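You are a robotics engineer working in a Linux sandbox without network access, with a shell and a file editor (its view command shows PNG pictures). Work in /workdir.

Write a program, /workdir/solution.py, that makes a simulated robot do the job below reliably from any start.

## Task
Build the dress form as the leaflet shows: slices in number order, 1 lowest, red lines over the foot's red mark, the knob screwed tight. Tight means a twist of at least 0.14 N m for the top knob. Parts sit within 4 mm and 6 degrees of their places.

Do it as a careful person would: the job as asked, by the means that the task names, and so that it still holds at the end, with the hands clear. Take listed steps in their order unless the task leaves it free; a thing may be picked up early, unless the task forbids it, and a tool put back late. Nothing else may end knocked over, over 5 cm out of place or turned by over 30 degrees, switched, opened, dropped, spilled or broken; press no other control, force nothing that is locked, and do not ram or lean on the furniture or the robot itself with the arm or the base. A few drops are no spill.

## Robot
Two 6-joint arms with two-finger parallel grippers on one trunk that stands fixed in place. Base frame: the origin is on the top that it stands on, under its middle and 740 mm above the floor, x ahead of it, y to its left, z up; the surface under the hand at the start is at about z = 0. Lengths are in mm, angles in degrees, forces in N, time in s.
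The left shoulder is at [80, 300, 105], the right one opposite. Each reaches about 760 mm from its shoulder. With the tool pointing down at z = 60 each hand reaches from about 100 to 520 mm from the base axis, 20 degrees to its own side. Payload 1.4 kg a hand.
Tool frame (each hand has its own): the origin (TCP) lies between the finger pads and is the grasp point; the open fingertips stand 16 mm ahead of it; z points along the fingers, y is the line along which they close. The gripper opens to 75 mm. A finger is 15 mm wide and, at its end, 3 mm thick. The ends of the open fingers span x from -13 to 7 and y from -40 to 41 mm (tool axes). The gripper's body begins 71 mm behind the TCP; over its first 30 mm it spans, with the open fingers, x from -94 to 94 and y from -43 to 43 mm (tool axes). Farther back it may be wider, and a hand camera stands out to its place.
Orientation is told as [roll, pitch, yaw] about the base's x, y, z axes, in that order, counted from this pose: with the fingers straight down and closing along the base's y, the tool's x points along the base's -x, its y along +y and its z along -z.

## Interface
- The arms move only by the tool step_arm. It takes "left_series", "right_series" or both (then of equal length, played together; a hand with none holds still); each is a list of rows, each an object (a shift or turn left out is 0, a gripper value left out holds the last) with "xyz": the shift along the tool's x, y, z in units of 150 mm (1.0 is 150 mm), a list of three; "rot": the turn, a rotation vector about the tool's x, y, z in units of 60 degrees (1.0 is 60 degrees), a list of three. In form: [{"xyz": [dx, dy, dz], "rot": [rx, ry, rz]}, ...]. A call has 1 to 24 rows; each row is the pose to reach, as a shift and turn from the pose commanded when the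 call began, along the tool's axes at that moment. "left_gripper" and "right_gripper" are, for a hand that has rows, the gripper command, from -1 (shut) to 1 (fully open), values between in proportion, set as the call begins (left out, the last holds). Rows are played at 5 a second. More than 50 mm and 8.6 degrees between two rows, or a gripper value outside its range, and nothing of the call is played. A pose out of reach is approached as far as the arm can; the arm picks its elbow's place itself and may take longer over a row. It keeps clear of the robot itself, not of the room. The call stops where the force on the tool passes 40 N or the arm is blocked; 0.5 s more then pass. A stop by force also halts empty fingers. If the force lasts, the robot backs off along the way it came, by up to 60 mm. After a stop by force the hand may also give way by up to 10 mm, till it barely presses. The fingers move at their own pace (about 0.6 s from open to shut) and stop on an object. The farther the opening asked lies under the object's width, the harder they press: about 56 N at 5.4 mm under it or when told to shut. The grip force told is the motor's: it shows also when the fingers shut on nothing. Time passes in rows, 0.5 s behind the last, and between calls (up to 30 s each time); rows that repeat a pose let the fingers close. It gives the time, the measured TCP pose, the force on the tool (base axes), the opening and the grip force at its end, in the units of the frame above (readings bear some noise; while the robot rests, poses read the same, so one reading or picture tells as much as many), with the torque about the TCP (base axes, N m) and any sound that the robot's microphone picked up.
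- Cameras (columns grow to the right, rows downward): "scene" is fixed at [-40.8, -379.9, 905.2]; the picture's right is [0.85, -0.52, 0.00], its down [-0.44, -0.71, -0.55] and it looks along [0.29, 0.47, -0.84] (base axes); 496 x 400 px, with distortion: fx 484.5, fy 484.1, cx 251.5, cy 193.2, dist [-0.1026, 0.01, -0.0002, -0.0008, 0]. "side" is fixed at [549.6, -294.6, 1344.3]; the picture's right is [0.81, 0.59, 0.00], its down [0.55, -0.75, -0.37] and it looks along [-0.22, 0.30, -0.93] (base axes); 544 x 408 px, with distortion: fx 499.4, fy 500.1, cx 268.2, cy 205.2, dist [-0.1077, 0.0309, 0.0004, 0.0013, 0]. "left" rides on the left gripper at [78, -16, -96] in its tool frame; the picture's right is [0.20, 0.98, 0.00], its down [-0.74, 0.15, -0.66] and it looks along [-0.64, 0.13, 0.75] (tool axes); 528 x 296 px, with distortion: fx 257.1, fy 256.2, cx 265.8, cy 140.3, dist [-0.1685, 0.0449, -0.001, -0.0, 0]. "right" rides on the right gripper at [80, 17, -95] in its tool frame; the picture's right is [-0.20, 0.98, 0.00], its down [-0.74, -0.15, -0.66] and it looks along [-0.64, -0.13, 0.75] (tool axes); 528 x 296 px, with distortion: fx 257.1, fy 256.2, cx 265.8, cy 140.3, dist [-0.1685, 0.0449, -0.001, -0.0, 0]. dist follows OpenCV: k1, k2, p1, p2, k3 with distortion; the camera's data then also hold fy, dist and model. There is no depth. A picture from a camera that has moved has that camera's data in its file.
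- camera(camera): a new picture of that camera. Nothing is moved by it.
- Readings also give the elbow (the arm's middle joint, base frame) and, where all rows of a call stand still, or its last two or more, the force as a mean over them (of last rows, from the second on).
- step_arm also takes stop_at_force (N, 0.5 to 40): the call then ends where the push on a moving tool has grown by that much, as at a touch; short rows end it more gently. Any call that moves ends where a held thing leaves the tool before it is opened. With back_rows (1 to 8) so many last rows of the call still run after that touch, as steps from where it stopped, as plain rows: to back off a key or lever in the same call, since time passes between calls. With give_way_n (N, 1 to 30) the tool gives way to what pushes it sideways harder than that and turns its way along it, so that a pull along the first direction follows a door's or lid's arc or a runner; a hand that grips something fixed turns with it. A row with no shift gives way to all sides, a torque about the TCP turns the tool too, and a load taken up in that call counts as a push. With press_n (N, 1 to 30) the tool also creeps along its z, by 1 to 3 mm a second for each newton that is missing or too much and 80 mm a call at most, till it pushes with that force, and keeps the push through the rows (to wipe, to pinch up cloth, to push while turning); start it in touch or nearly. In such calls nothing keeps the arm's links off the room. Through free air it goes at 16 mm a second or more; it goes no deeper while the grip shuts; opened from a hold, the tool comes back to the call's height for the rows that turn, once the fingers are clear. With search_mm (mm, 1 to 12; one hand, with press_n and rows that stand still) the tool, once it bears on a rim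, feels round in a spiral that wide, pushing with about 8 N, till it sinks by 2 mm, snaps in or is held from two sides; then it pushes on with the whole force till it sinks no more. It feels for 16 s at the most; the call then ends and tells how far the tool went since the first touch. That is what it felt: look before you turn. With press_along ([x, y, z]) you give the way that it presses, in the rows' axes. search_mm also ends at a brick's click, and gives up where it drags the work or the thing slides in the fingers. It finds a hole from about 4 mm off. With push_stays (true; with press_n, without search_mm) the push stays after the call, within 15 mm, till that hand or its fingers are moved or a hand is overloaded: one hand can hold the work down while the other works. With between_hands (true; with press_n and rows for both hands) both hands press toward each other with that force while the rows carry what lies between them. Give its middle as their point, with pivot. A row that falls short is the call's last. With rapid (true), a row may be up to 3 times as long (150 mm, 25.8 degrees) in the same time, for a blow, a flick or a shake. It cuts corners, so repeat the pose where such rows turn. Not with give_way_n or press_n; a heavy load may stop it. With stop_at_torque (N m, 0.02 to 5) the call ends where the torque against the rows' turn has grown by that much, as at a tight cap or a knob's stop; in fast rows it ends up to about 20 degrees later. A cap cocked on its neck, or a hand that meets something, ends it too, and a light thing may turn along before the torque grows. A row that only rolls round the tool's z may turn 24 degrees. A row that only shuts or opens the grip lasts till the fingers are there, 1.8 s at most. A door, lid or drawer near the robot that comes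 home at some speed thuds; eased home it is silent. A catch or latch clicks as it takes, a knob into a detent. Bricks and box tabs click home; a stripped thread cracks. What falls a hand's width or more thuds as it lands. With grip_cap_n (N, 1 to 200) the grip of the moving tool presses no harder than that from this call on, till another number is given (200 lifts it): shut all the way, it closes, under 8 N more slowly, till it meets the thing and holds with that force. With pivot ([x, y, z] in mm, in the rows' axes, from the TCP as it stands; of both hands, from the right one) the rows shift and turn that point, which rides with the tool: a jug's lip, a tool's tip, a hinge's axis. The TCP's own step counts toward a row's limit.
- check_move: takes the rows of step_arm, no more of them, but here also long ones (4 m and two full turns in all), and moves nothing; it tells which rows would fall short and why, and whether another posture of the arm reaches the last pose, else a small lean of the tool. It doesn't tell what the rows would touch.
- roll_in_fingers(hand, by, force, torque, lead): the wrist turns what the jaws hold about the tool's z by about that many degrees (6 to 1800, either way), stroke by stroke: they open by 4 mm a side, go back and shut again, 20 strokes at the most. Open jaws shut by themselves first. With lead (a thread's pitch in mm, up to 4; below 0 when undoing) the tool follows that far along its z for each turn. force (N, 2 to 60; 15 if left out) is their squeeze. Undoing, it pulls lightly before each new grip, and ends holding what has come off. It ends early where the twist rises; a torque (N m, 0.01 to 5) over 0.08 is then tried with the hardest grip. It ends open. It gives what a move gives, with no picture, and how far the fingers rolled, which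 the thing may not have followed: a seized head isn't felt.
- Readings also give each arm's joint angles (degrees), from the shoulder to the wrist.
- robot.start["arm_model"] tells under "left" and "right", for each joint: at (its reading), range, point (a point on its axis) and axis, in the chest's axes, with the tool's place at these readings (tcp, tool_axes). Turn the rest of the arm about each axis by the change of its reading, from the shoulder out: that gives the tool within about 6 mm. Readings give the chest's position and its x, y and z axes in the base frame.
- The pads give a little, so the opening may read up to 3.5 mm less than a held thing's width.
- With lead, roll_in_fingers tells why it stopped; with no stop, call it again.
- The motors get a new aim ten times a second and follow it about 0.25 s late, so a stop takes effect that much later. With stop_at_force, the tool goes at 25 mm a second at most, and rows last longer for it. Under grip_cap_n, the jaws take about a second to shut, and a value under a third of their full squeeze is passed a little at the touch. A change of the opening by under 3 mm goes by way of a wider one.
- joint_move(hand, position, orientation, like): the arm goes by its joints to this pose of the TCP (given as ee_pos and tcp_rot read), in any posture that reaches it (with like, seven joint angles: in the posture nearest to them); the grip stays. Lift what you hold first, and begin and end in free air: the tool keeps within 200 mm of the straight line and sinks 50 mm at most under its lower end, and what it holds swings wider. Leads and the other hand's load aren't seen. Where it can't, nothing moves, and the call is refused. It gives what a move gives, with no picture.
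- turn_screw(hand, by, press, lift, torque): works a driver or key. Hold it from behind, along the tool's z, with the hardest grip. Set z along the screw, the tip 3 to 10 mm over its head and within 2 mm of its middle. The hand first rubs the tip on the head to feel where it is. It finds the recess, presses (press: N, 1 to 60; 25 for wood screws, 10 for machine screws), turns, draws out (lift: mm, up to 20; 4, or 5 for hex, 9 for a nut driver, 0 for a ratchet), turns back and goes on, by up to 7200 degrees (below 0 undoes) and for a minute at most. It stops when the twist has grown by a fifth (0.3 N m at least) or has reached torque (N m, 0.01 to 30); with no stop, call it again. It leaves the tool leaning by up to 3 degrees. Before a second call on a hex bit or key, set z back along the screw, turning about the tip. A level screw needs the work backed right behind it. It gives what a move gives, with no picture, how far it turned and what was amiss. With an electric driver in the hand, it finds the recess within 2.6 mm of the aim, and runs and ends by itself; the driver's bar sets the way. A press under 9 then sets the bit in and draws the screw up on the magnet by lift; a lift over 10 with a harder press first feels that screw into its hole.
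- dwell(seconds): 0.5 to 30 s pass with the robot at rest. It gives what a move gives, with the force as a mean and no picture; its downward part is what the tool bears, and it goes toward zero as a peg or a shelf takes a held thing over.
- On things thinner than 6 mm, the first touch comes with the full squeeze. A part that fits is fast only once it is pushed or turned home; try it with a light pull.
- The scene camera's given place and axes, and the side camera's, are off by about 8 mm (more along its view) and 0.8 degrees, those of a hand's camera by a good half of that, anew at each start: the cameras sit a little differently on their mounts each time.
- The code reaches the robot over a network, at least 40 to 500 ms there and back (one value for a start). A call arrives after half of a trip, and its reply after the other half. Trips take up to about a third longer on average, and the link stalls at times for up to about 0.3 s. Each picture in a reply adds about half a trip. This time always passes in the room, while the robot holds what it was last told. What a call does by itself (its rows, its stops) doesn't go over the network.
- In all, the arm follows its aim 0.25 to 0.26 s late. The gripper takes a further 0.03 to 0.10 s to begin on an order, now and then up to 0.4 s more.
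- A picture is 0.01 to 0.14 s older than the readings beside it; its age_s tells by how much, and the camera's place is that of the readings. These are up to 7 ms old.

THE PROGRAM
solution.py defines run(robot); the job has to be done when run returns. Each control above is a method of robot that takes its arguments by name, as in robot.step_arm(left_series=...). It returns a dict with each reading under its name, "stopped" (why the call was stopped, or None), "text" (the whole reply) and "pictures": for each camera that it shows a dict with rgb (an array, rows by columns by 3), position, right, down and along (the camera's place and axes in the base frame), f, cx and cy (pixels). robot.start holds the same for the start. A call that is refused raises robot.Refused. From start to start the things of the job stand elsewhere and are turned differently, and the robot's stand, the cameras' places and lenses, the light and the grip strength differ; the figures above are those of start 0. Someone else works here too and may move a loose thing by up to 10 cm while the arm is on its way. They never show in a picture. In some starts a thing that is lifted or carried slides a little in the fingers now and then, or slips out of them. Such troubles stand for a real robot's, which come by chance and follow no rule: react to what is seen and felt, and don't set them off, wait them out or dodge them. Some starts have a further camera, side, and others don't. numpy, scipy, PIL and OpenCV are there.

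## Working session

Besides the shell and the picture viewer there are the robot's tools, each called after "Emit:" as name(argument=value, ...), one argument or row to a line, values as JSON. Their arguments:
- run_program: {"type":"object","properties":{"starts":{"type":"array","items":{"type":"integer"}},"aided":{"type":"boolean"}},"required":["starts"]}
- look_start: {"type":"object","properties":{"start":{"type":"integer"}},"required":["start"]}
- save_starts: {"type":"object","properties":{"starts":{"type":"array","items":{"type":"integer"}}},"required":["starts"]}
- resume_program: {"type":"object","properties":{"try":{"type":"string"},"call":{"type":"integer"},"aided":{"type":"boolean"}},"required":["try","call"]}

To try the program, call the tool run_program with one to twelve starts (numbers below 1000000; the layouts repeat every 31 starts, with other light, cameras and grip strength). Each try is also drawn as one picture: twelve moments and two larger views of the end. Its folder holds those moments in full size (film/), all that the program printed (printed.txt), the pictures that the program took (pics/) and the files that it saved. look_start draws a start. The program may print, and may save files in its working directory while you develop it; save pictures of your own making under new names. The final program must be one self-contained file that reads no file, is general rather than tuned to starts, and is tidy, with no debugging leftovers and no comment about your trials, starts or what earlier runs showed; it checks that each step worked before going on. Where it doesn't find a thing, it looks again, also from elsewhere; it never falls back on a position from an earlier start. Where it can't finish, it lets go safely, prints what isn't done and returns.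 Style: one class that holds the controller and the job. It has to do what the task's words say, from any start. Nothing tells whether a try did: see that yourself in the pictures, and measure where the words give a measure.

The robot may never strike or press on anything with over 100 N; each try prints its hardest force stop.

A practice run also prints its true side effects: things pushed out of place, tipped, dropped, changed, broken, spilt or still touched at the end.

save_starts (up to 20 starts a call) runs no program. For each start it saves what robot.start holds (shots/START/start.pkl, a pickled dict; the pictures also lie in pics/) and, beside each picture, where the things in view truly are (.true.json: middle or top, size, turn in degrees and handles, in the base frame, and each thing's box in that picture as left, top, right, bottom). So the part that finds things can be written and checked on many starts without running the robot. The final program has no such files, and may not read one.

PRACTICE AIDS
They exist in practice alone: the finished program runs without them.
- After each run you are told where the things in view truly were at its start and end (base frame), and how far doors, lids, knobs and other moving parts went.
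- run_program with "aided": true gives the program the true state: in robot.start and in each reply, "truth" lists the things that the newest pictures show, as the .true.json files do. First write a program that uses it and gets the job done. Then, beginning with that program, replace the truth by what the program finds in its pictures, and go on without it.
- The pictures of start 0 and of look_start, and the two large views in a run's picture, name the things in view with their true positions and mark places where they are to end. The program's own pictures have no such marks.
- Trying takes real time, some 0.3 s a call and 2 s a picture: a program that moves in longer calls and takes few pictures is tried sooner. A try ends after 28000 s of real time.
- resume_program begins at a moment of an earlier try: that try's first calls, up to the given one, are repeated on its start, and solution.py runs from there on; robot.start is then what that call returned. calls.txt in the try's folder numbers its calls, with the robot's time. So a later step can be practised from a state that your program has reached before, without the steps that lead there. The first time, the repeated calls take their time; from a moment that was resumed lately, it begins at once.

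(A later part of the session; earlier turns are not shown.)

Emit:
run_program(
  starts=[141,142,143,144,145,146,147],
  aided=false,
)

```text
start 141: the program ran to its end; ended at 1528 s after 886 calls; force stops 0; side effects: none; picture: runs/051_start141/film.png
truly, at the start (base frame, mm): dress form foot middle [354.0, 53.0, 125.0], turned -84.0 degrees; turned stem middle [470.0, 193.0, 16.0], turned 32.0 degrees; hem plate middle [438.0, 279.0, 5.0], turned 157.0 degrees; number one slice middle [243.0, -72.0, 9.0], turned 88.0 degrees; number two slice middle [347.0, 288.0, 9.0], turned 71.0 degrees; number three slice middle [133.0, 108.0, 9.0], turned 161.0 degrees; number four slice middle [238.0, 178.0, 9.0], turned 177.0 degrees; number five slice middle [120.0, -52.0, 9.0], turned -80.0 degrees; number six slice middle [420.0, -156.0, 9.0], turned 69.0 degrees; number seven slice middle [198.0, -215.0, 9.0], turned -167.0 degrees; number eight slice middle [364.0, 159.0, 9.0], turned 172.0 degrees; number nine slice middle [146.0, 265.0, 9.0], turned -87.0 degrees; pale neck middle [338.0, -143.0, 9.0], turned -22.0 degrees; brass collar middle [511.0, -227.0, 5.0], turned 177.0 degrees; top knob middle [221.0, 42.0, 14.0], turned 117.0 degrees; peg rail middle [330.0, -326.0, 22.0], turned 0.0 degrees
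truly, at the end (base frame, mm): dress form foot middle [354.0, 54.0, 125.0], turned -65.0 degrees; turned stem middle [354.0, 53.0, 36.0], turned -6.0 degrees; hem plate middle [354.0, 53.0, 56.0], turned 114.0 degrees; number one slice middle [354.0, 54.0, 69.0], turned -65.0 degrees; number two slice middle [355.0, 54.0, 86.0], turned -65.0 degrees; number three slice middle [354.0, 54.0, 103.0], turned -65.0 degrees; number four slice middle [353.0, 53.0, 120.0], turned -64.0 degrees; number five slice middle [353.0, 53.0, 137.0], turned -64.0 degrees; number six slice middle [350.0, 52.0, 154.0], turned -63.0 degrees; number seven slice middle [351.0, 52.0, 171.0], turned -63.0 degrees; number eight slice middle [352.0, 53.0, 188.0], turned -62.0 degrees; number nine slice middle [354.0, 54.0, 205.0], turned -63.0 degrees; pale neck middle [354.0, 54.0, 222.0], turned -15.0 degrees; brass collar middle [354.0, 54.0, 236.0], turned 114.0 degrees; top knob middle [354.0, 54.0, 255.0], turned 119.0 degrees; folded yellow t-shirt middle [316.0, 501.0, 30.0], turned -89.0 degrees
the slice 7 is not where it was; trying again
The dress form is built and its knob is tight.

start 142: the program ran to its end; ended at 1466 s after 831 calls; force stops 0; side effects: none; picture: runs/051_start142/film.png
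truly, at the start (base frame, mm): dress form foot middle [204.0, 53.0, 125.0], turned -1.0 degrees; turned stem middle [491.0, 282.0, 16.0], turned 148.0 degrees; hem plate middle [386.0, 327.0, 5.0], turned -91.0 degrees; number one slice middle [347.0, -216.0, 9.0], turned 69.0 degrees; number two slice middle [375.0, 249.0, 9.0], turned -180.0 degrees; number three slice middle [173.0, 168.0, 9.0], turned 9.0 degrees; number four slice middle [267.0, 282.0, 9.0], turned -178.0 degrees; number five slice middle [442.0, -150.0, 9.0], turned -55.0 degrees; number six slice middle [285.0, -110.0, 9.0], turned 12.0 degrees; number seven slice middle [364.0, 44.0, 9.0], turned 92.0 degrees; number eight slice middle [337.0, 160.0, 9.0], turned 169.0 degrees; number nine slice middle [458.0, 65.0, 9.0], turned 57.0 degrees; pale neck middle [143.0, -128.0, 9.0], turned 112.0 degrees; brass collar middle [552.0, -240.0, 5.0], turned 119.0 degrees; top knob middle [299.0, 31.0, 14.0], turned -100.0 degrees; peg rail middle [330.0, -326.0, 22.0], turned 0.0 degrees
truly, at the end (base frame, mm): dress form foot middle [203.0, 55.0, 125.0], turned -46.0 degrees; turned stem middle [203.0, 56.0, 36.0], turned -18.0 degrees; hem plate middle [204.0, 55.0, 56.0], turned 112.0 degrees; number one slice middle [204.0, 56.0, 69.0], turned -46.0 degrees; number two slice middle [204.0, 56.0, 86.0], turned -45.0 degrees; number three slice middle [204.0, 56.0, 103.0], turned -45.0 degrees; number four slice middle [203.0, 55.0, 120.0], turned -45.0 degrees; number five slice middle [203.0, 55.0, 137.0], turned -44.0 degrees; number six slice middle [201.0, 53.0, 154.0], turned -44.0 degrees; number seven slice middle [202.0, 53.0, 171.0], turned -43.0 degrees; number eight slice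 middle [202.0, 54.0, 188.0], turned -42.0 degrees; number nine slice middle [204.0, 56.0, 205.0], turned -43.0 degrees; pale neck middle [203.0, 55.0, 222.0], turned 132.0 degrees; brass collar middle [204.0, 55.0, 236.0], turned 123.0 degrees; top knob middle [203.0, 55.0, 255.0], turned -57.0 degrees; folded yellow t-shirt middle [316.0, 501.0, 30.0], turned -89.0 degrees
the stem is not where it was; trying again
The dress form is built and its knob is tight.

start 143: the program ran to its end; ended at 1526 s after 824 calls; force stops 0; side effects: none; picture: runs/051_start143/film.png
truly, at the start (base frame, mm): dress form foot middle [302.0, 115.0, 125.0], turned -73.0 degrees; turned stem middle [419.0, 336.0, 16.0], turned 7.0 degrees; hem plate middle [341.0, 341.0, 5.0], turned 7.0 degrees; number one slice middle [155.0, 37.0, 9.0], turned -138.0 degrees; number two slice middle [490.0, 324.0, 9.0], turned 92.0 degrees; number three slice middle [174.0, 162.0, 9.0], turned -73.0 degrees; number four slice middle [216.0, 374.0, 9.0], turned -161.0 degrees; number five slice middle [255.0, 285.0, 9.0], turned 92.0 degrees; number six slice middle [457.0, 41.0, 9.0], turned -179.0 degrees; number seven slice middle [158.0, -93.0, 9.0], turned -109.0 degrees; number eight slice middle [379.0, 250.0, 9.0], turned 175.0 degrees; number nine slice middle [448.0, 147.0, 9.0], turned -41.0 degrees; pale neck middle [235.0, -63.0, 9.0], turned -169.0 degrees; brass collar middle [372.0, -88.0, 5.0], turned 54.0 degrees; top knob middle [464.0, -39.0, 14.0], turned -156.0 degrees; peg rail middle [330.0, -294.0, 22.0], turned 0.0 degrees
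truly, at the end (base frame, mm): dress form foot middle [305.0, 116.0, 125.0], turned -58.0 degrees; turned stem middle [305.0, 116.0, 36.0], turned -51.0 degrees; hem plate middle [305.0, 116.0, 56.0], turned -37.0 degrees; number one slice middle [306.0, 116.0, 69.0], turned -58.0 degrees; number two slice middle [306.0, 116.0, 86.0], turned -58.0 degrees; number three slice middle [306.0, 116.0, 103.0], turned -58.0 degrees; number four slice middle [305.0, 115.0, 120.0], turned -57.0 degrees; number five slice middle [304.0, 115.0, 137.0], turned -57.0 degrees; number six slice middle [302.0, 113.0, 154.0], turned -57.0 degrees; number seven slice middle [302.0, 114.0, 171.0], turned -57.0 degrees; number eight slice middle [304.0, 115.0, 188.0], turned -56.0 degrees; number nine slice middle [306.0, 116.0, 205.0], turned -57.0 degrees; pale neck middle [305.0, 116.0, 222.0], turned -153.0 degrees; brass collar middle [305.0, 116.0, 236.0], turned 34.0 degrees; top knob middle [305.0, 116.0, 255.0], turned 134.0 degrees; folded yellow t-shirt middle [316.0, 601.0, 30.0], turned -89.0 degrees
the slice 7 is not where it was; trying again
the collar slipped out of the fingers; trying again
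The dress form is built and its knob is tight.

start 144: the program ran to its end; ended at 1760 s after 912 calls; force stops 0; side effects: none; picture: runs/051_start144/film.png
truly, at the start (base frame, mm): dress form foot middle [299.0, -24.0, 125.0], turned 165.0 degrees; turned stem middle [336.0, 141.0, 16.0], turned 137.0 degrees; hem plate middle [327.0, 336.0, 5.0], turned -167.0 degrees; number one slice middle [449.0, -239.0, 9.0], turned -126.0 degrees; number two slice middle [149.0, 115.0, 9.0], turned -93.0 degrees; number three slice middle [258.0, 145.0, 9.0], turned -82.0 degrees; number four slice middle [256.0, 249.0, 9.0], turned 169.0 degrees; number five slice middle [483.0, -67.0, 9.0], turned -69.0 degrees; number six slice middle [327.0, -210.0, 9.0], turned 0.0 degrees; number seven slice middle [231.0, -160.0, 9.0], turned -87.0 degrees; number eight slice middle [386.0, 232.0, 9.0], turned 148.0 degrees; number nine slice middle [410.0, 101.0, 9.0], turned -80.0 degrees; pale neck middle [379.0, -121.0, 9.0], turned -15.0 degrees; brass collar middle [164.0, -33.0, 5.0], turned -137.0 degrees; top knob middle [488.0, 89.0, 14.0], turned -178.0 degrees; peg rail middle [330.0, -326.0, 22.0], turned 0.0 degrees
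truly, at the end (base frame, mm): dress form foot middle [300.0, -22.0, 125.0], turned -152.0 degrees; turned stem middle [300.0, -22.0, 36.0], turned 133.0 degrees; hem plate middle [300.0, -22.0, 56.0], turned -55.0 degrees; number one slice middle [300.0, -24.0, 69.0], turned -152.0 degrees; number two slice middle [301.0, -24.0, 86.0], turned -152.0 degrees; number three slice middle [300.0, -23.0, 103.0], turned -152.0 degrees; number four slice middle [300.0, -22.0, 120.0], turned -153.0 degrees; number five slice middle [299.0, -21.0, 137.0], turned -152.0 degrees; number six slice middle [298.0, -19.0, 154.0], turned -152.0 degrees; number seven slice middle [298.0, -19.0, 171.0], turned -151.0 degrees; number eight slice middle [299.0, -20.0, 188.0], turned -152.0 degrees; number nine slice middle [300.0, -23.0, 205.0], turned -152.0 degrees; pale neck middle [300.0, -22.0, 222.0], turned 6.0 degrees; brass collar middle [299.0, -22.0, 236.0], turned -160.0 degrees; top knob middle [300.0, -22.0, 255.0], turned 164.0 degrees; reel stand base middle [310.0, -640.0, 9.0], turned -90.0 degrees
the hem plate is not where it was; trying again
the slice 4 slipped out of the fingers; trying again
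the slice 7 slipped out of the fingers; trying again
The dress form is built and its knob is tight.

start 145: the program ran to its end; ended at 1407 s after 840 calls; force stops 0; side effects: none; picture: runs/051_start145/film.png
truly, at the start (base frame, mm): dress form foot middle [161.0, 35.0, 125.0], turned 95.0 degrees; turned stem middle [481.0, 141.0, 16.0], turned 153.0 degrees; hem plate middle [464.0, 274.0, 5.0], turned 172.0 degrees; number one slice middle [398.0, -62.0, 9.0], turned 3.0 degrees; number two slice middle [359.0, 261.0, 9.0], turned -38.0 degrees; number three slice middle [228.0, 164.0, 9.0], turned 9.0 degrees; number four slice middle [132.0, 179.0, 9.0], turned 179.0 degrees; number five slice middle [428.0, -146.0, 9.0], turned 175.0 degrees; number six slice middle [298.0, -92.0, 9.0], turned -3.0 degrees; number seven slice middle [214.0, -203.0, 9.0], turned 33.0 degrees; number eight slice middle [393.0, 150.0, 9.0], turned 2.0 degrees; number nine slice middle [418.0, 35.0, 9.0], turned 157.0 degrees; pale neck middle [333.0, -194.0, 9.0], turned -97.0 degrees; brass collar middle [544.0, -240.0, 5.0], turned -76.0 degrees; top knob middle [315.0, 71.0, 14.0], turned -107.0 degrees; peg rail middle [330.0, -326.0, 22.0], turned 0.0 degrees
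truly, at the end (base frame, mm): dress form foot middle [168.0, 39.0, 125.0], turned 76.0 degrees; turned stem middle [168.0, 39.0, 36.0], turned 96.0 degrees; hem plate middle [168.0, 39.0, 56.0], turned 93.0 degrees; number one slice middle [167.0, 39.0, 69.0], turned 76.0 degrees; number two slice middle [167.0, 39.0, 86.0], turned 76.0 degrees; number three slice middle [167.0, 39.0, 103.0], turned 77.0 degrees; number four slice middle [168.0, 39.0, 120.0], turned 76.0 degrees; number five slice middle [169.0, 38.0, 137.0], turned 77.0 degrees; number six slice middle [172.0, 38.0, 154.0], turned 77.0 degrees; number seven slice middle [171.0, 38.0, 171.0], turned 78.0 degrees; number eight slice middle [170.0, 39.0, 188.0], turned 79.0 degrees; number nine slice middle [167.0, 39.0, 205.0], turned 79.0 degrees; pale neck middle [168.0, 39.0, 222.0], turned -98.0 degrees; brass collar middle [169.0, 39.0, 236.0], turned -159.0 degrees; top knob middle [168.0, 39.0, 255.0], turned -162.0 degrees; folded yellow t-shirt middle [316.0, 501.0, 30.0], turned -89.0 degrees
The dress form is built and its knob is tight.

start 146: the program ran to its end; ended at 1231 s after 772 calls; force stops 0; side effects: none; picture: runs/051_start146/film.png
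truly, at the start (base frame, mm): dress form foot middle [180.0, 38.0, 125.0], turned 118.0 degrees; turned stem middle [485.0, -58.0, 16.0], turned -176.0 degrees; hem plate middle [296.0, 197.0, 5.0], turned 112.0 degrees; number one slice middle [429.0, -247.0, 9.0], turned -158.0 degrees; number two slice middle [368.0, 73.0, 9.0], turned 91.0 degrees; number three slice middle [358.0, 286.0, 9.0], turned 12.0 degrees; number four slice middle [253.0, 295.0, 9.0], turned 164.0 degrees; number five slice middle [105.0, -132.0, 9.0], turned 82.0 degrees; number six slice middle [288.0, -224.0, 9.0], turned -71.0 degrees; number seven slice middle [368.0, -47.0, 9.0], turned -87.0 degrees; number eight slice middle [226.0, -78.0, 9.0], turned -7.0 degrees; number nine slice middle [191.0, 179.0, 9.0], turned 168.0 degrees; pale neck middle [438.0, -21.0, 9.0], turned 88.0 degrees; brass collar middle [467.0, 165.0, 5.0], turned 82.0 degrees; top knob middle [454.0, 107.0, 14.0], turned 88.0 degrees; peg rail middle [330.0, -326.0, 22.0], turned 0.0 degrees
truly, at the end (base frame, mm): dress form foot middle [181.0, 40.0, 125.0], turned 113.0 degrees; turned stem middle [181.0, 40.0, 36.0], turned 157.0 degrees; hem plate middle [180.0, 40.0, 56.0], turned 58.0 degrees; number one slice middle [179.0, 40.0, 69.0], turned 113.0 degrees; number two slice middle [179.0, 40.0, 86.0], turned 114.0 degrees; number three slice middle [180.0, 40.0, 103.0], turned 114.0 degrees; number four slice middle [181.0, 41.0, 120.0], turned 114.0 degrees; number five slice middle [182.0, 41.0, 137.0], turned 114.0 degrees; number six slice middle [184.0, 42.0, 154.0], turned 114.0 degrees; number seven slice middle [183.0, 41.0, 171.0], turned 114.0 degrees; number eight slice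 middle [182.0, 41.0, 188.0], turned 114.0 degrees; number nine slice middle [180.0, 40.0, 205.0], turned 114.0 degrees; pale neck middle [181.0, 40.0, 222.0], turned 62.0 degrees; brass collar middle [180.0, 40.0, 236.0], turned 35.0 degrees; top knob middle [181.0, 40.0, 255.0], turned 50.0 degrees; reel stand base middle [310.0, -640.0, 9.0], turned -90.0 degrees
the slice 3 slipped out of the fingers; trying again
The dress form is built and its knob is tight.

start 147: the program ran to its end; ended at 1485 s after 934 calls; force stops 0; side effects: none; picture: runs/051_start147/film.png
truly, at the start (base frame, mm): dress form foot middle [448.0, 49.0, 125.0], turned -105.0 degrees; turned stem middle [459.0, 182.0, 16.0], turned 17.0 degrees; hem plate middle [171.0, 330.0, 5.0], turned 38.0 degrees; number one slice middle [365.0, -156.0, 9.0], turned 91.0 degrees; number two slice middle [424.0, 341.0, 9.0], turned -6.0 degrees; number three slice middle [295.0, 26.0, 9.0], turned 178.0 degrees; number four slice middle [257.0, 216.0, 9.0], turned -172.0 degrees; number five slice middle [335.0, -63.0, 9.0], turned 168.0 degrees; number six slice middle [214.0, -189.0, 9.0], turned -59.0 degrees; number seven slice middle [153.0, -81.0, 9.0], turned -18.0 degrees; number eight slice middle [371.0, 193.0, 9.0], turned 62.0 degrees; number nine slice middle [202.0, 137.0, 9.0], turned -173.0 degrees; pale neck middle [292.0, -131.0, 9.0], turned 142.0 degrees; brass collar middle [404.0, -52.0, 5.0], turned -167.0 degrees; top knob middle [435.0, -173.0, 14.0], turned -53.0 degrees; peg rail middle [330.0, -326.0, 22.0], turned 0.0 degrees
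truly, at the end (base frame, mm): dress form foot middle [372.0, 91.0, 125.0], turned 162.0 degrees; turned stem middle [372.0, 90.0, 36.0], turned -11.0 degrees; hem plate middle [373.0, 90.0, 56.0], turned -67.0 degrees; number one slice middle [372.0, 89.0, 69.0], turned 163.0 degrees; number two slice middle [372.0, 90.0, 86.0], turned 163.0 degrees; number three slice middle [372.0, 90.0, 103.0], turned 163.0 degrees; number four slice middle [373.0, 91.0, 120.0], turned 163.0 degrees; number five slice middle [373.0, 92.0, 137.0], turned 163.0 degrees; number six slice middle [374.0, 94.0, 154.0], turned 163.0 degrees; number seven slice middle [373.0, 93.0, 171.0], turned 163.0 degrees; number eight slice middle [373.0, 92.0, 188.0], turned 163.0 degrees; number nine slice middle [372.0, 90.0, 205.0], turned 164.0 degrees; pale neck middle [372.0, 90.0, 222.0], turned 156.0 degrees; brass collar middle [372.0, 90.0, 236.0], turned -163.0 degrees; top knob middle [372.0, 91.0, 255.0], turned -49.0 degrees; reel stand base middle [310.0, -640.0, 9.0], turned -90.0 degrees
the slice 8 slipped out of the fingers; trying again
the slice 8 is not where it was; trying again
the slice 8 slipped out of the fingers; trying again
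the slice 9 slipped out of the fingers; trying again
the slice 9 slipped out of the fingers; trying again
the slice 9 slipped out of the fingers; trying again
The dress form is built and its knob is tight.
```

```bash
cd /workdir && cmp solution.py v/solution_049.py && echo same && python3 -m py_compile solution.py && wc -l solution.py && grep -nE "open\(|pickle|truth|np\.load|imwrite|\.save\(" solution.py; grep -n "^class \|^def " solution.py; ls runs | tail -16
```

```text
same
2138 solution.py
143:class Trouble(Exception):
147:def rot(axis, angle):
159:def from_rotvec(vector):
163:def to_rotvec(matrix):
167:def apply(matrix, vector):
171:def inverse(matrix):
175:def wrap(angle):
179:def length(vector):
183:def unit(vector):
187:def bearing(vector):
191:def post_gaps(points, posts):
196:def hand_axes(heading, tilt):
201:class DressFormBuilder:
2137:def run(robot):
048_start133
048_start134
050_start135
050_start136
050_start137
050_start138
050_start139
050_start140
050_start163
051_start141
051_start142
051_start143
051_start144
051_start145
051_start146
051_start147
```

View /workdir/runs/051_start147/film.png

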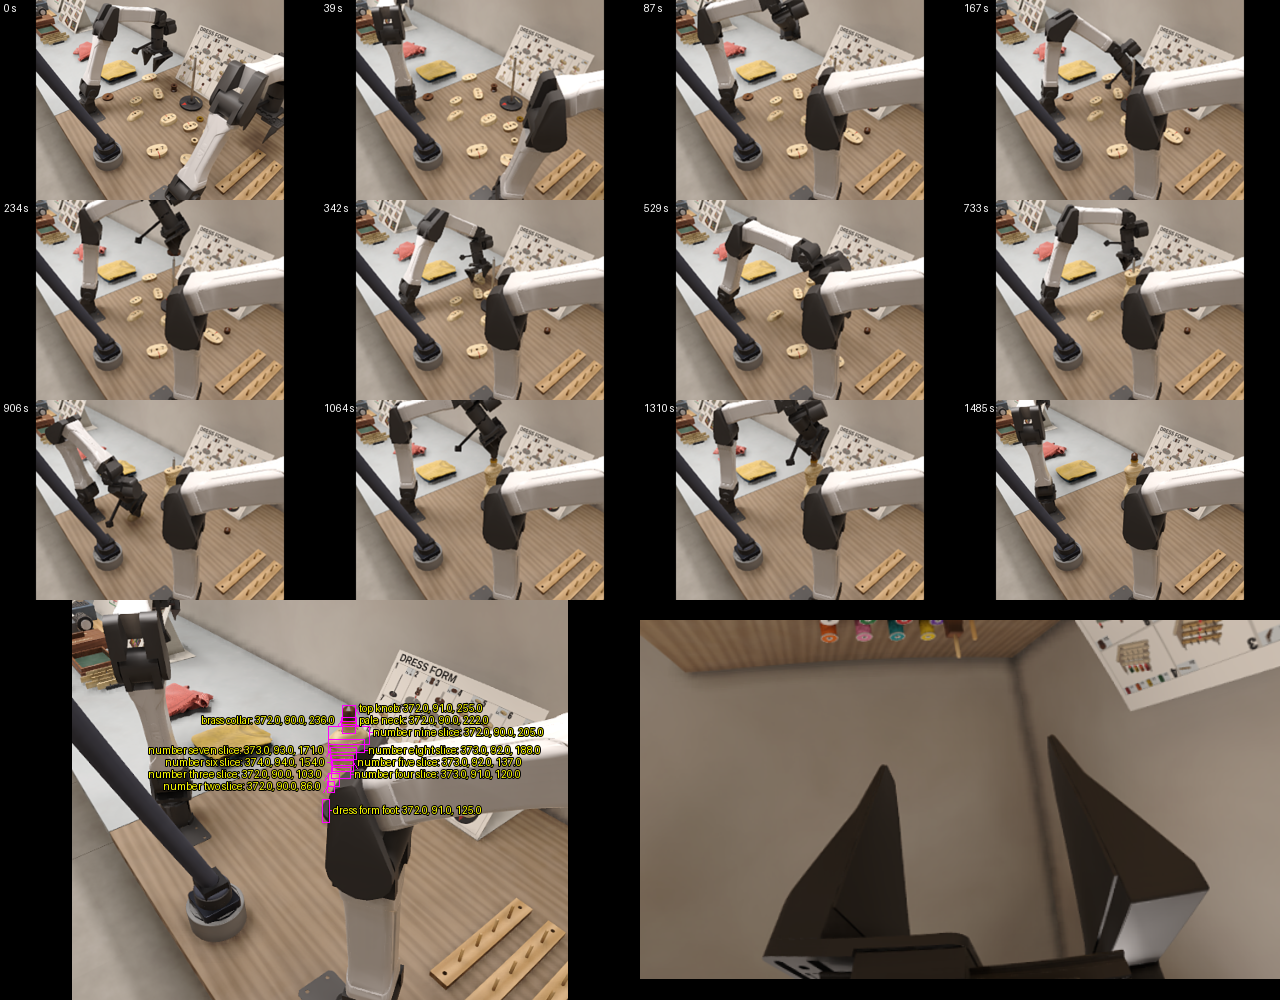

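```bash
cd /workdir && ls runs/051_start147 runs/050_start135 && tail -15 runs/051_start147/printed.txt && ls && grep -nE "SLICE|OFFSET" solution.py | head -20
```

```text
runs/050_start135:
calls.txt
film
film.png
pics
printed.txt
solution.py

runs/051_start147:
calls.txt
film
film.png
pics
printed.txt
solution.py
the slice 8 slipped out of the fingers; trying again
the slice 8 is not where it was; trying again
the slice 8 slipped out of the fingers; trying again
the slice 9 slipped out of the fingers; trying again
the slice 9 slipped out of the fingers; trying again
the slice 9 slipped out of the fingers; trying again
The dress form is built and its knob is tight.
__pycache__
ba.py
base.py
bexp.py
build.py
c1.py
c2.py
c3.py
c4.py
cal0.pkl
cal0.py
calx.py
cam.py
cov.py
d1.py
d2.py
d3.py
d4.py
d5.py
d6.py
d7.py
d8.py
dbg.py
dev.py
e1.py
e2.py
e3.py
e4.py
e5.py
ed.py
exp.py
fal.py
fri.py
fri2.py
fri3.py
g1.py
g2.py
g3.py
g4.py
gat.py
k0.py
k1.py
k2.py
kin.py
ks.py
lay.py
laydraw.py
lg.py
log.pkl
mock.py
mont.py
pics
rp.py
runs
s1.py
shots
solution.py
src
start0
t.py
t1.py
t10.py
t11.py
t12.py
t13.py
t14.py
t15.py
t16.py
t17.py
t18.py
t19.py
t2.py
t20.py
t21.py
t22.py
t23.py
t24.py
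t25.py
t26.py
t27.py
t28.py
t29.py
t3.py
t30.py
t31.py
t32.py
t33.py
t34.py
t35.py
t36.py
t37.py
t38.py
t39.py
t4.py
t40.py
t41.py
t42.py
t5.py
t50.py
t51.py
t52.py
t53.py
t54.py
t55.py
t56.py
t57.py
t58.py
t59.py
t6.py
t60.py
t61.py
t62.py
t63.py
t64.py
t65.py
t66.py
t67.py
t68.py
t69.py
t7.py
t70.py
t8.py
t9.py
v
72:SLICES = [f"slice {number}" for number in range(1, 10)]
73:PARTS = ["stem", "hem plate"] + SLICES + ["neck", "collar", "knob"]
75:TAPERED = SLICES[7:]  # their sides slope, so the pads can ride up on them
100:SLICE_HEIGHT = 17.0
101:SLICE_HOLE = 4.3
263:            line = 500 + 10 * (np.array(stroke) + [end * (half_length + SLICE_HOLE) / 2, 0])
265:        hole = round(10 * SLICE_HOLE)
281:        for number, name in enumerate(SLICES, 1):
283:            rings = [level(self.torso_ring(size), z) for size, z in zip(sizes, np.linspace(0, SLICE_HEIGHT, 5))]
285:            marks = [level(outline[::-14, 0] / 10 - 50, SLICE_HEIGHT) for outline in outlines]
972:        colour, valid, grid = self.from_above(view, SLICE_HEIGHT, 1.5)
990:            sightings.append(SimpleNamespace(name=SLICES[pattern // 72], place=np.r_[point[:2], 5 * (pattern % 72)],
1013:                    rim = SLICE_HEIGHT * axes[:, 2]
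1100:        if name in SLICES:
1171:                for yaw in range(0, 360, 20) for pitch in (0, 180 if name in SLICES else 95)]
1172:        doubt = np.array([9, 9, 8, 10, 10, 8]) * (1.0 if name in SLICES else 0.7)
1262:                          for end in ((-1, 0, 1) if name in SLICES else (0,))]
1313:        return np.arange(0, 360, 180 if name in SLICES else step)
1319:        at_rod = at_rod if name in SLICES else at_rod.max(0)
1393:        return place + SLICE_HEIGHT * UP - apply(axes, [FINGER[-1, 1] - 1, 0, FINGER[-1, 0]])
```

```bash
cd /workdir && sed -n 1,142p solution.py
```

```text
"""Builds the dress form: stem, hem plate, slices 1 to 9, neck and collar go on the rod, then the knob.

Lengths are in mm and angles in degrees. The arms' readings are some millimetres and degrees off, so
a Kalman filter learns each arm's errors, together with the places of the parts, from the edges that
the hand cameras see. All planning is done in that corrected frame.
"""
import contextlib
import itertools
from types import SimpleNamespace

import cv2
import numpy as np
from scipy import ndimage
from scipy.spatial import cKDTree
from scipy.spatial.transform import Rotation

UP = np.array([0., 0, 1])
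ROOM_CORNER, ROOM_SIZE, ROOM_CELL = np.array([-96., -600, 0]), np.array([864, 1504, 400]), 8

# ---------------------------------------------------------------- the robot

SIDE = {"left": 1, "right": -1}
JOINT_LOW = np.array([-148., -88, 2, -88, 2, -118])
JOINT_HIGH = np.array([173., 118, 175, 88, 178, 118])
JOINT_LEVERS = np.array([7, 8, 6, 4, 3.5, 2.2])  # rough mm of motion a degree
MOST_ASTRAY = 56.0  # a tool farther than this from its command counts as blocked
FINGERS_DOWN = np.diag([-1., 1, -1])
WRIST_TO_TCP = np.array([44, 0, 166.3])
FULL_OPEN = 75.0
GENTLE_GRIP, FIRM_GRIP, FULL_GRIP = 20, 45, 200  # caps on the grip force in N

# Joint angles that keep an arm out of the way, and those from which its camera overlooks the table.
PARKED = np.array([-60., -5, 70, 60, 90, 0])
SURVEY = np.array([
    [45, -10, 85, 76, 60, 100], [25, 5, 69, 76, 45, 95], [0, -12, 93, 76, 45, 105], [-25, 5, 73, 76, 40, 100],
    [-50, -10, 88, 76, 45, 95], [-75, 10, 68, 76, 40, 100], [-60, -5, 83, 76, 135, -105],
    [-40, 10, 65, 76, 135, -100], [-15, -10, 88, 76, 135, -100], [10, 5, 69, 76, 140, -95],
    [35, -5, 83, 76, 135, -105], [55, 10, 66, 76, 135, -100]], float)

# Spread of an arm's unknown errors, in the order of the filter's state.
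ARM_ERRORS = np.concatenate([
    [0.8, 0.8, 0.8, 3.5, 3.5, 3.5],         # joint offsets
    [4.0, 4.0, 4.0, 0.5, 0.5, 0.5],         # camera mount: shift, turn
    [5.0, 5.0, 5.0, 0.7, 1.0, 0.01],        # arm base: shift, turn
    [0.01, 0.1, 0.1, 1.0, 1.0, 1.0],        # sag per N m of gravity load
    [0.12, 0.05, 0.05, 0.05, 0.05, 0.1],    # play, to the side of the last motion
    [0.01, 0.05, 0.05, 0.15, 0.15, 0.15],   # play, to the side of the gravity load
    [0.06, 0.05, 0.05, 0.1, 0.1, 0.1],      # what is left over, which holds only near one posture
])

# A finger's sections along the tool's z: z, x of the near and the far side, inner and outer y of the near side.
FINGER = np.array([(-60, 8.5, -52, 1.4, 24), (-55.1, 8.6, -45.5, 2, 24), (-13.7, 8.7, -25.8, 0.2, 6.7),
                   (14.1, 7.6, -5.3, -0.1, 2.3)])

# The hand as balls in the tool frame: x, y, z, radius. The fingers' y counts from the pad outward.
FINGER_BALLS = np.array([[4.5, 1, 13.5, 3], [-2.5, 1, 13.5, 3], [4.5, 0.5, 5, 4], [-7, 0.5, 5, 4], [3, 0.5, -5, 6],
                         [-13, 0.5, -5, 6], [0, 1.5, -18, 9], [-19, 1.5, -18, 9], [-3, 5, -36, 13], [-25, 5, -36, 13],
                         [-5, 10, -56, 16], [-32, 10, -56, 16], [-58, 10, -64, 14]])
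BODY_BALLS = np.array([[x, y, -78, 19] for x in (-7, -36, -65) for y in (-30, 0, 30)]
                      + [[-82, y, -67, 15] for y in (-44, 44)] + [[-84, 0, -92, 19]]
                      + [[-44, 0, z, 35] for z in (-110, -140, -170, -200)], float)
CAMERA_BALLS = np.array([[5, -6, -121, 11], [25, -9, -120, 11], [45, -12, -119, 11], [65, -15, -117, 11],
                         [91, -18, -110, 20]], float)

# The arms' bases with their plates, and the camera pole, as upright cylinders: x, y, radius, height.
BASE_POSTS = [(60, y + shift, radius, height) for y in (300, -300)
              for shift, radius, height in ((0, 67, 118), (-68, 55, 48), (68, 55, 48))]
ROBOT_POSTS = BASE_POSTS + [(0, 0, 52, 50), (0, 0, 44, 68), (0, 0, 32, 125), (-3, 0, 26, 1000)]

# ---------------------------------------------------------------- the parts

SLICES = [f"slice {number}" for number in range(1, 10)]
PARTS = ["stem", "hem plate"] + SLICES + ["neck", "collar", "knob"]
THINGS = ["foot"] + PARTS
TAPERED = SLICES[7:]  # their sides slope, so the pads can ride up on them
REVERSIBLE = ["stem", "hem plate", "neck", "collar"]  # both their ends are alike

# Turned things: radius and height along the outline, from the lower rim to the top's hole or middle.
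PROFILES = {
    "foot": [(52, 0), (53.3, 8), (52.7, 12.2), (19.8, 13), (17, 20), (0.1, 20)],
    "stem": [(16, 0), (16, 4), (11.7, 9.2), (13, 15.8), (11.8, 24.9), (15.6, 25.9), (16, 32), (5.8, 32)],
    "hem plate": [(26.5, 0), (26.6, 9), (5.9, 9)],
    "neck": [(12.9, 0), (13.1, 18), (5.8, 18)],
    "collar": [(14.6, 0), (14.7, 9), (6, 9)],
    "knob": [(11.5, 0), (12.7, 17.5), (11, 20.4), (3.7, 25.9), (0.1, 27)],
}
# The rod: half width and height of its square shaft and lead-in, then radius and height of its round stud.
SHAFT = [(4, 20), (4, 234), (2.5, 240)]
STUD = [(2.5, 240.5), (2.5, 249.7)]
ROD_TOP = 250.0
FOOT_MARK = [(-9.7, -27.6, 13.3), (9.7, -27.6, 13.3), (0, -51.2, 13.3)]

# The torso at every half slice, from below: half length, depth to the red line's side, depth behind.
TORSO = np.array([
    (40.9, 25.4, 27.5), (42.5, 26.7, 28.8), (43.1, 27.1, 29.7), (42.2, 27.1, 28.6), (41.2, 26.5, 28.4),
    (38.3, 25.2, 25.5), (35.1, 24.0, 23.1), (31.7, 21.8, 20.8), (29.5, 20.8, 19.7), (30.3, 21.5, 19.7),
    (31.4, 23.0, 20.7), (33.2, 26.7, 22.0), (35.5, 30.0, 22.6), (37.1, 29.0, 23.4), (38.5, 28.0, 24.3),
    (41.5, 24.2, 23.2), (43.6, 20.3, 22.3), (38.3, 17.6, 19.6), (25.2, 15.6, 16.9)])
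TORSO_ROUNDNESS = 2.4
SLICE_HEIGHT = 17.0
SLICE_HOLE = 4.3

# The pen strokes of the numbers 1 to 9, which stand on both ends of a slice's top.
NUMBERS = [
    [[(-4.7, 5.2), (-0.2, 6.8), (-0.2, -6.3)], [(-4.3, -6.3), (4.5, -6.3)]],
    [[(-4.8, 3.3), (-3.8, 5.7), (-0.4, 6.7), (2.9, 5.7), (3.8, 3), (2.6, 0.5), (-3.2, -3.7), (-4.8, -6.3),
      (4.2, -6.3)]],
    [[(-4.3, 4), (-3.2, 6.2), (-0.2, 6.8), (2.8, 6), (3.8, 3.7), (2.3, 1.2), (-1, 0.5), (2.7, -0.2), (4.2, -2.8),
      (3, -5.5), (-0.2, -6.3), (-3.3, -5.7), (-4.7, -3.3)]],
    [[(2.2, -6.3), (2.2, 6.8), (-4.8, -3), (4.8, -3)]],
    [[(3.7, 6.7), (-3.5, 6.7), (-4, 0.5), (0, 1.7), (3.2, 0.3), (4.3, -2.5), (3, -5.5), (-0.2, -6.3), (-3.2, -5.7),
      (-4.5, -3.8)]],
    [[(0.2, 3.3), (-1.8, 4.7), (-4.1, 3.5), (-5.1, -0.2), (-4.1, -3.5), (-2, -4.5), (0, -3.5), (0.7, -1.3),
      (-0.1, 0.7), (-2, 1.3), (-4.6, -0.2)], [(4, -3.8), (4, -4.3)]],
    [[(-4.5, 6.7), (4.3, 6.7), (1, 1.2), (-1, -3.3), (-1.5, -6.3)]],
    [[(0, 0.5), (3, 1.3), (4, 3.7), (3, 6), (0, 6.7), (-3, 6), (-4, 3.7), (-3, 1.3), (3.2, -0.5), (4.3, -3.2),
      (3.2, -5.8), (0, -6.5), (-3.2, -5.8), (-4.3, -3.2), (-3.2, -0.5), (0, 0.5)]],
    [[(0.3, 0.3), (-2.5, -1.3), (-4.7, -0.5), (-5.3, 1.7), (-4.5, 3.8), (-2.5, 4.7), (-0.3, 3.7), (0.5, 0.3),
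      (-0.3, -3.2), (-2.5, -4.3), (-4.8, -3.2)], [(3.7, -3.5), (3.7, -4)]],
]

# ---------------------------------------------------------------- the handling

TIP_HEIGHTS = {"stem": 8.0, "hem plate": 1.0, "collar": 1.0}  # of the fingertips over a part's base, if not 2
APPROACH = 60.0  # the straight way in to a part, and up from it
PULL = 40.0  # how far a slice is pulled by its end when its middle is out of reach
ROUTE_ROOMS = [(22, 0.15), (20, 0.05), (10, 0.03)]  # from generous to tight: mm, and their growth along the way
TABLE_TILTS = np.array([-28., -18, -9, 0, 10, 20, 28, 35, 42])  # from straight down
ROD_TILTS = np.array([32., 35, 38, 41])  # less won't reach the rod's top, more shows the held part edge-on
ROD_TRIES = [(0, 0, 0), (0, 0, 0), (-2, 0, 0), (2, 0, 0), (0, 2, 0), (0, -2, 0), (-4, 0, 0), (4, 0, 0)]

# The foot is turned and shifted by its rod.
ROD_GRIP_HEIGHT = 215.0
ROD_OPENING = 48.0
ROD_APPROACH = 32.0
FOOT_LIFT = 45.0

KNOB_STARTED = 9.0  # gap to the collar under which the stud is in the knob's hole
KNOB_STEP = 7.0
KNOB_TWIST = 0.2  # N m beyond the idle reading, well over the 0.14 that count as tight
```

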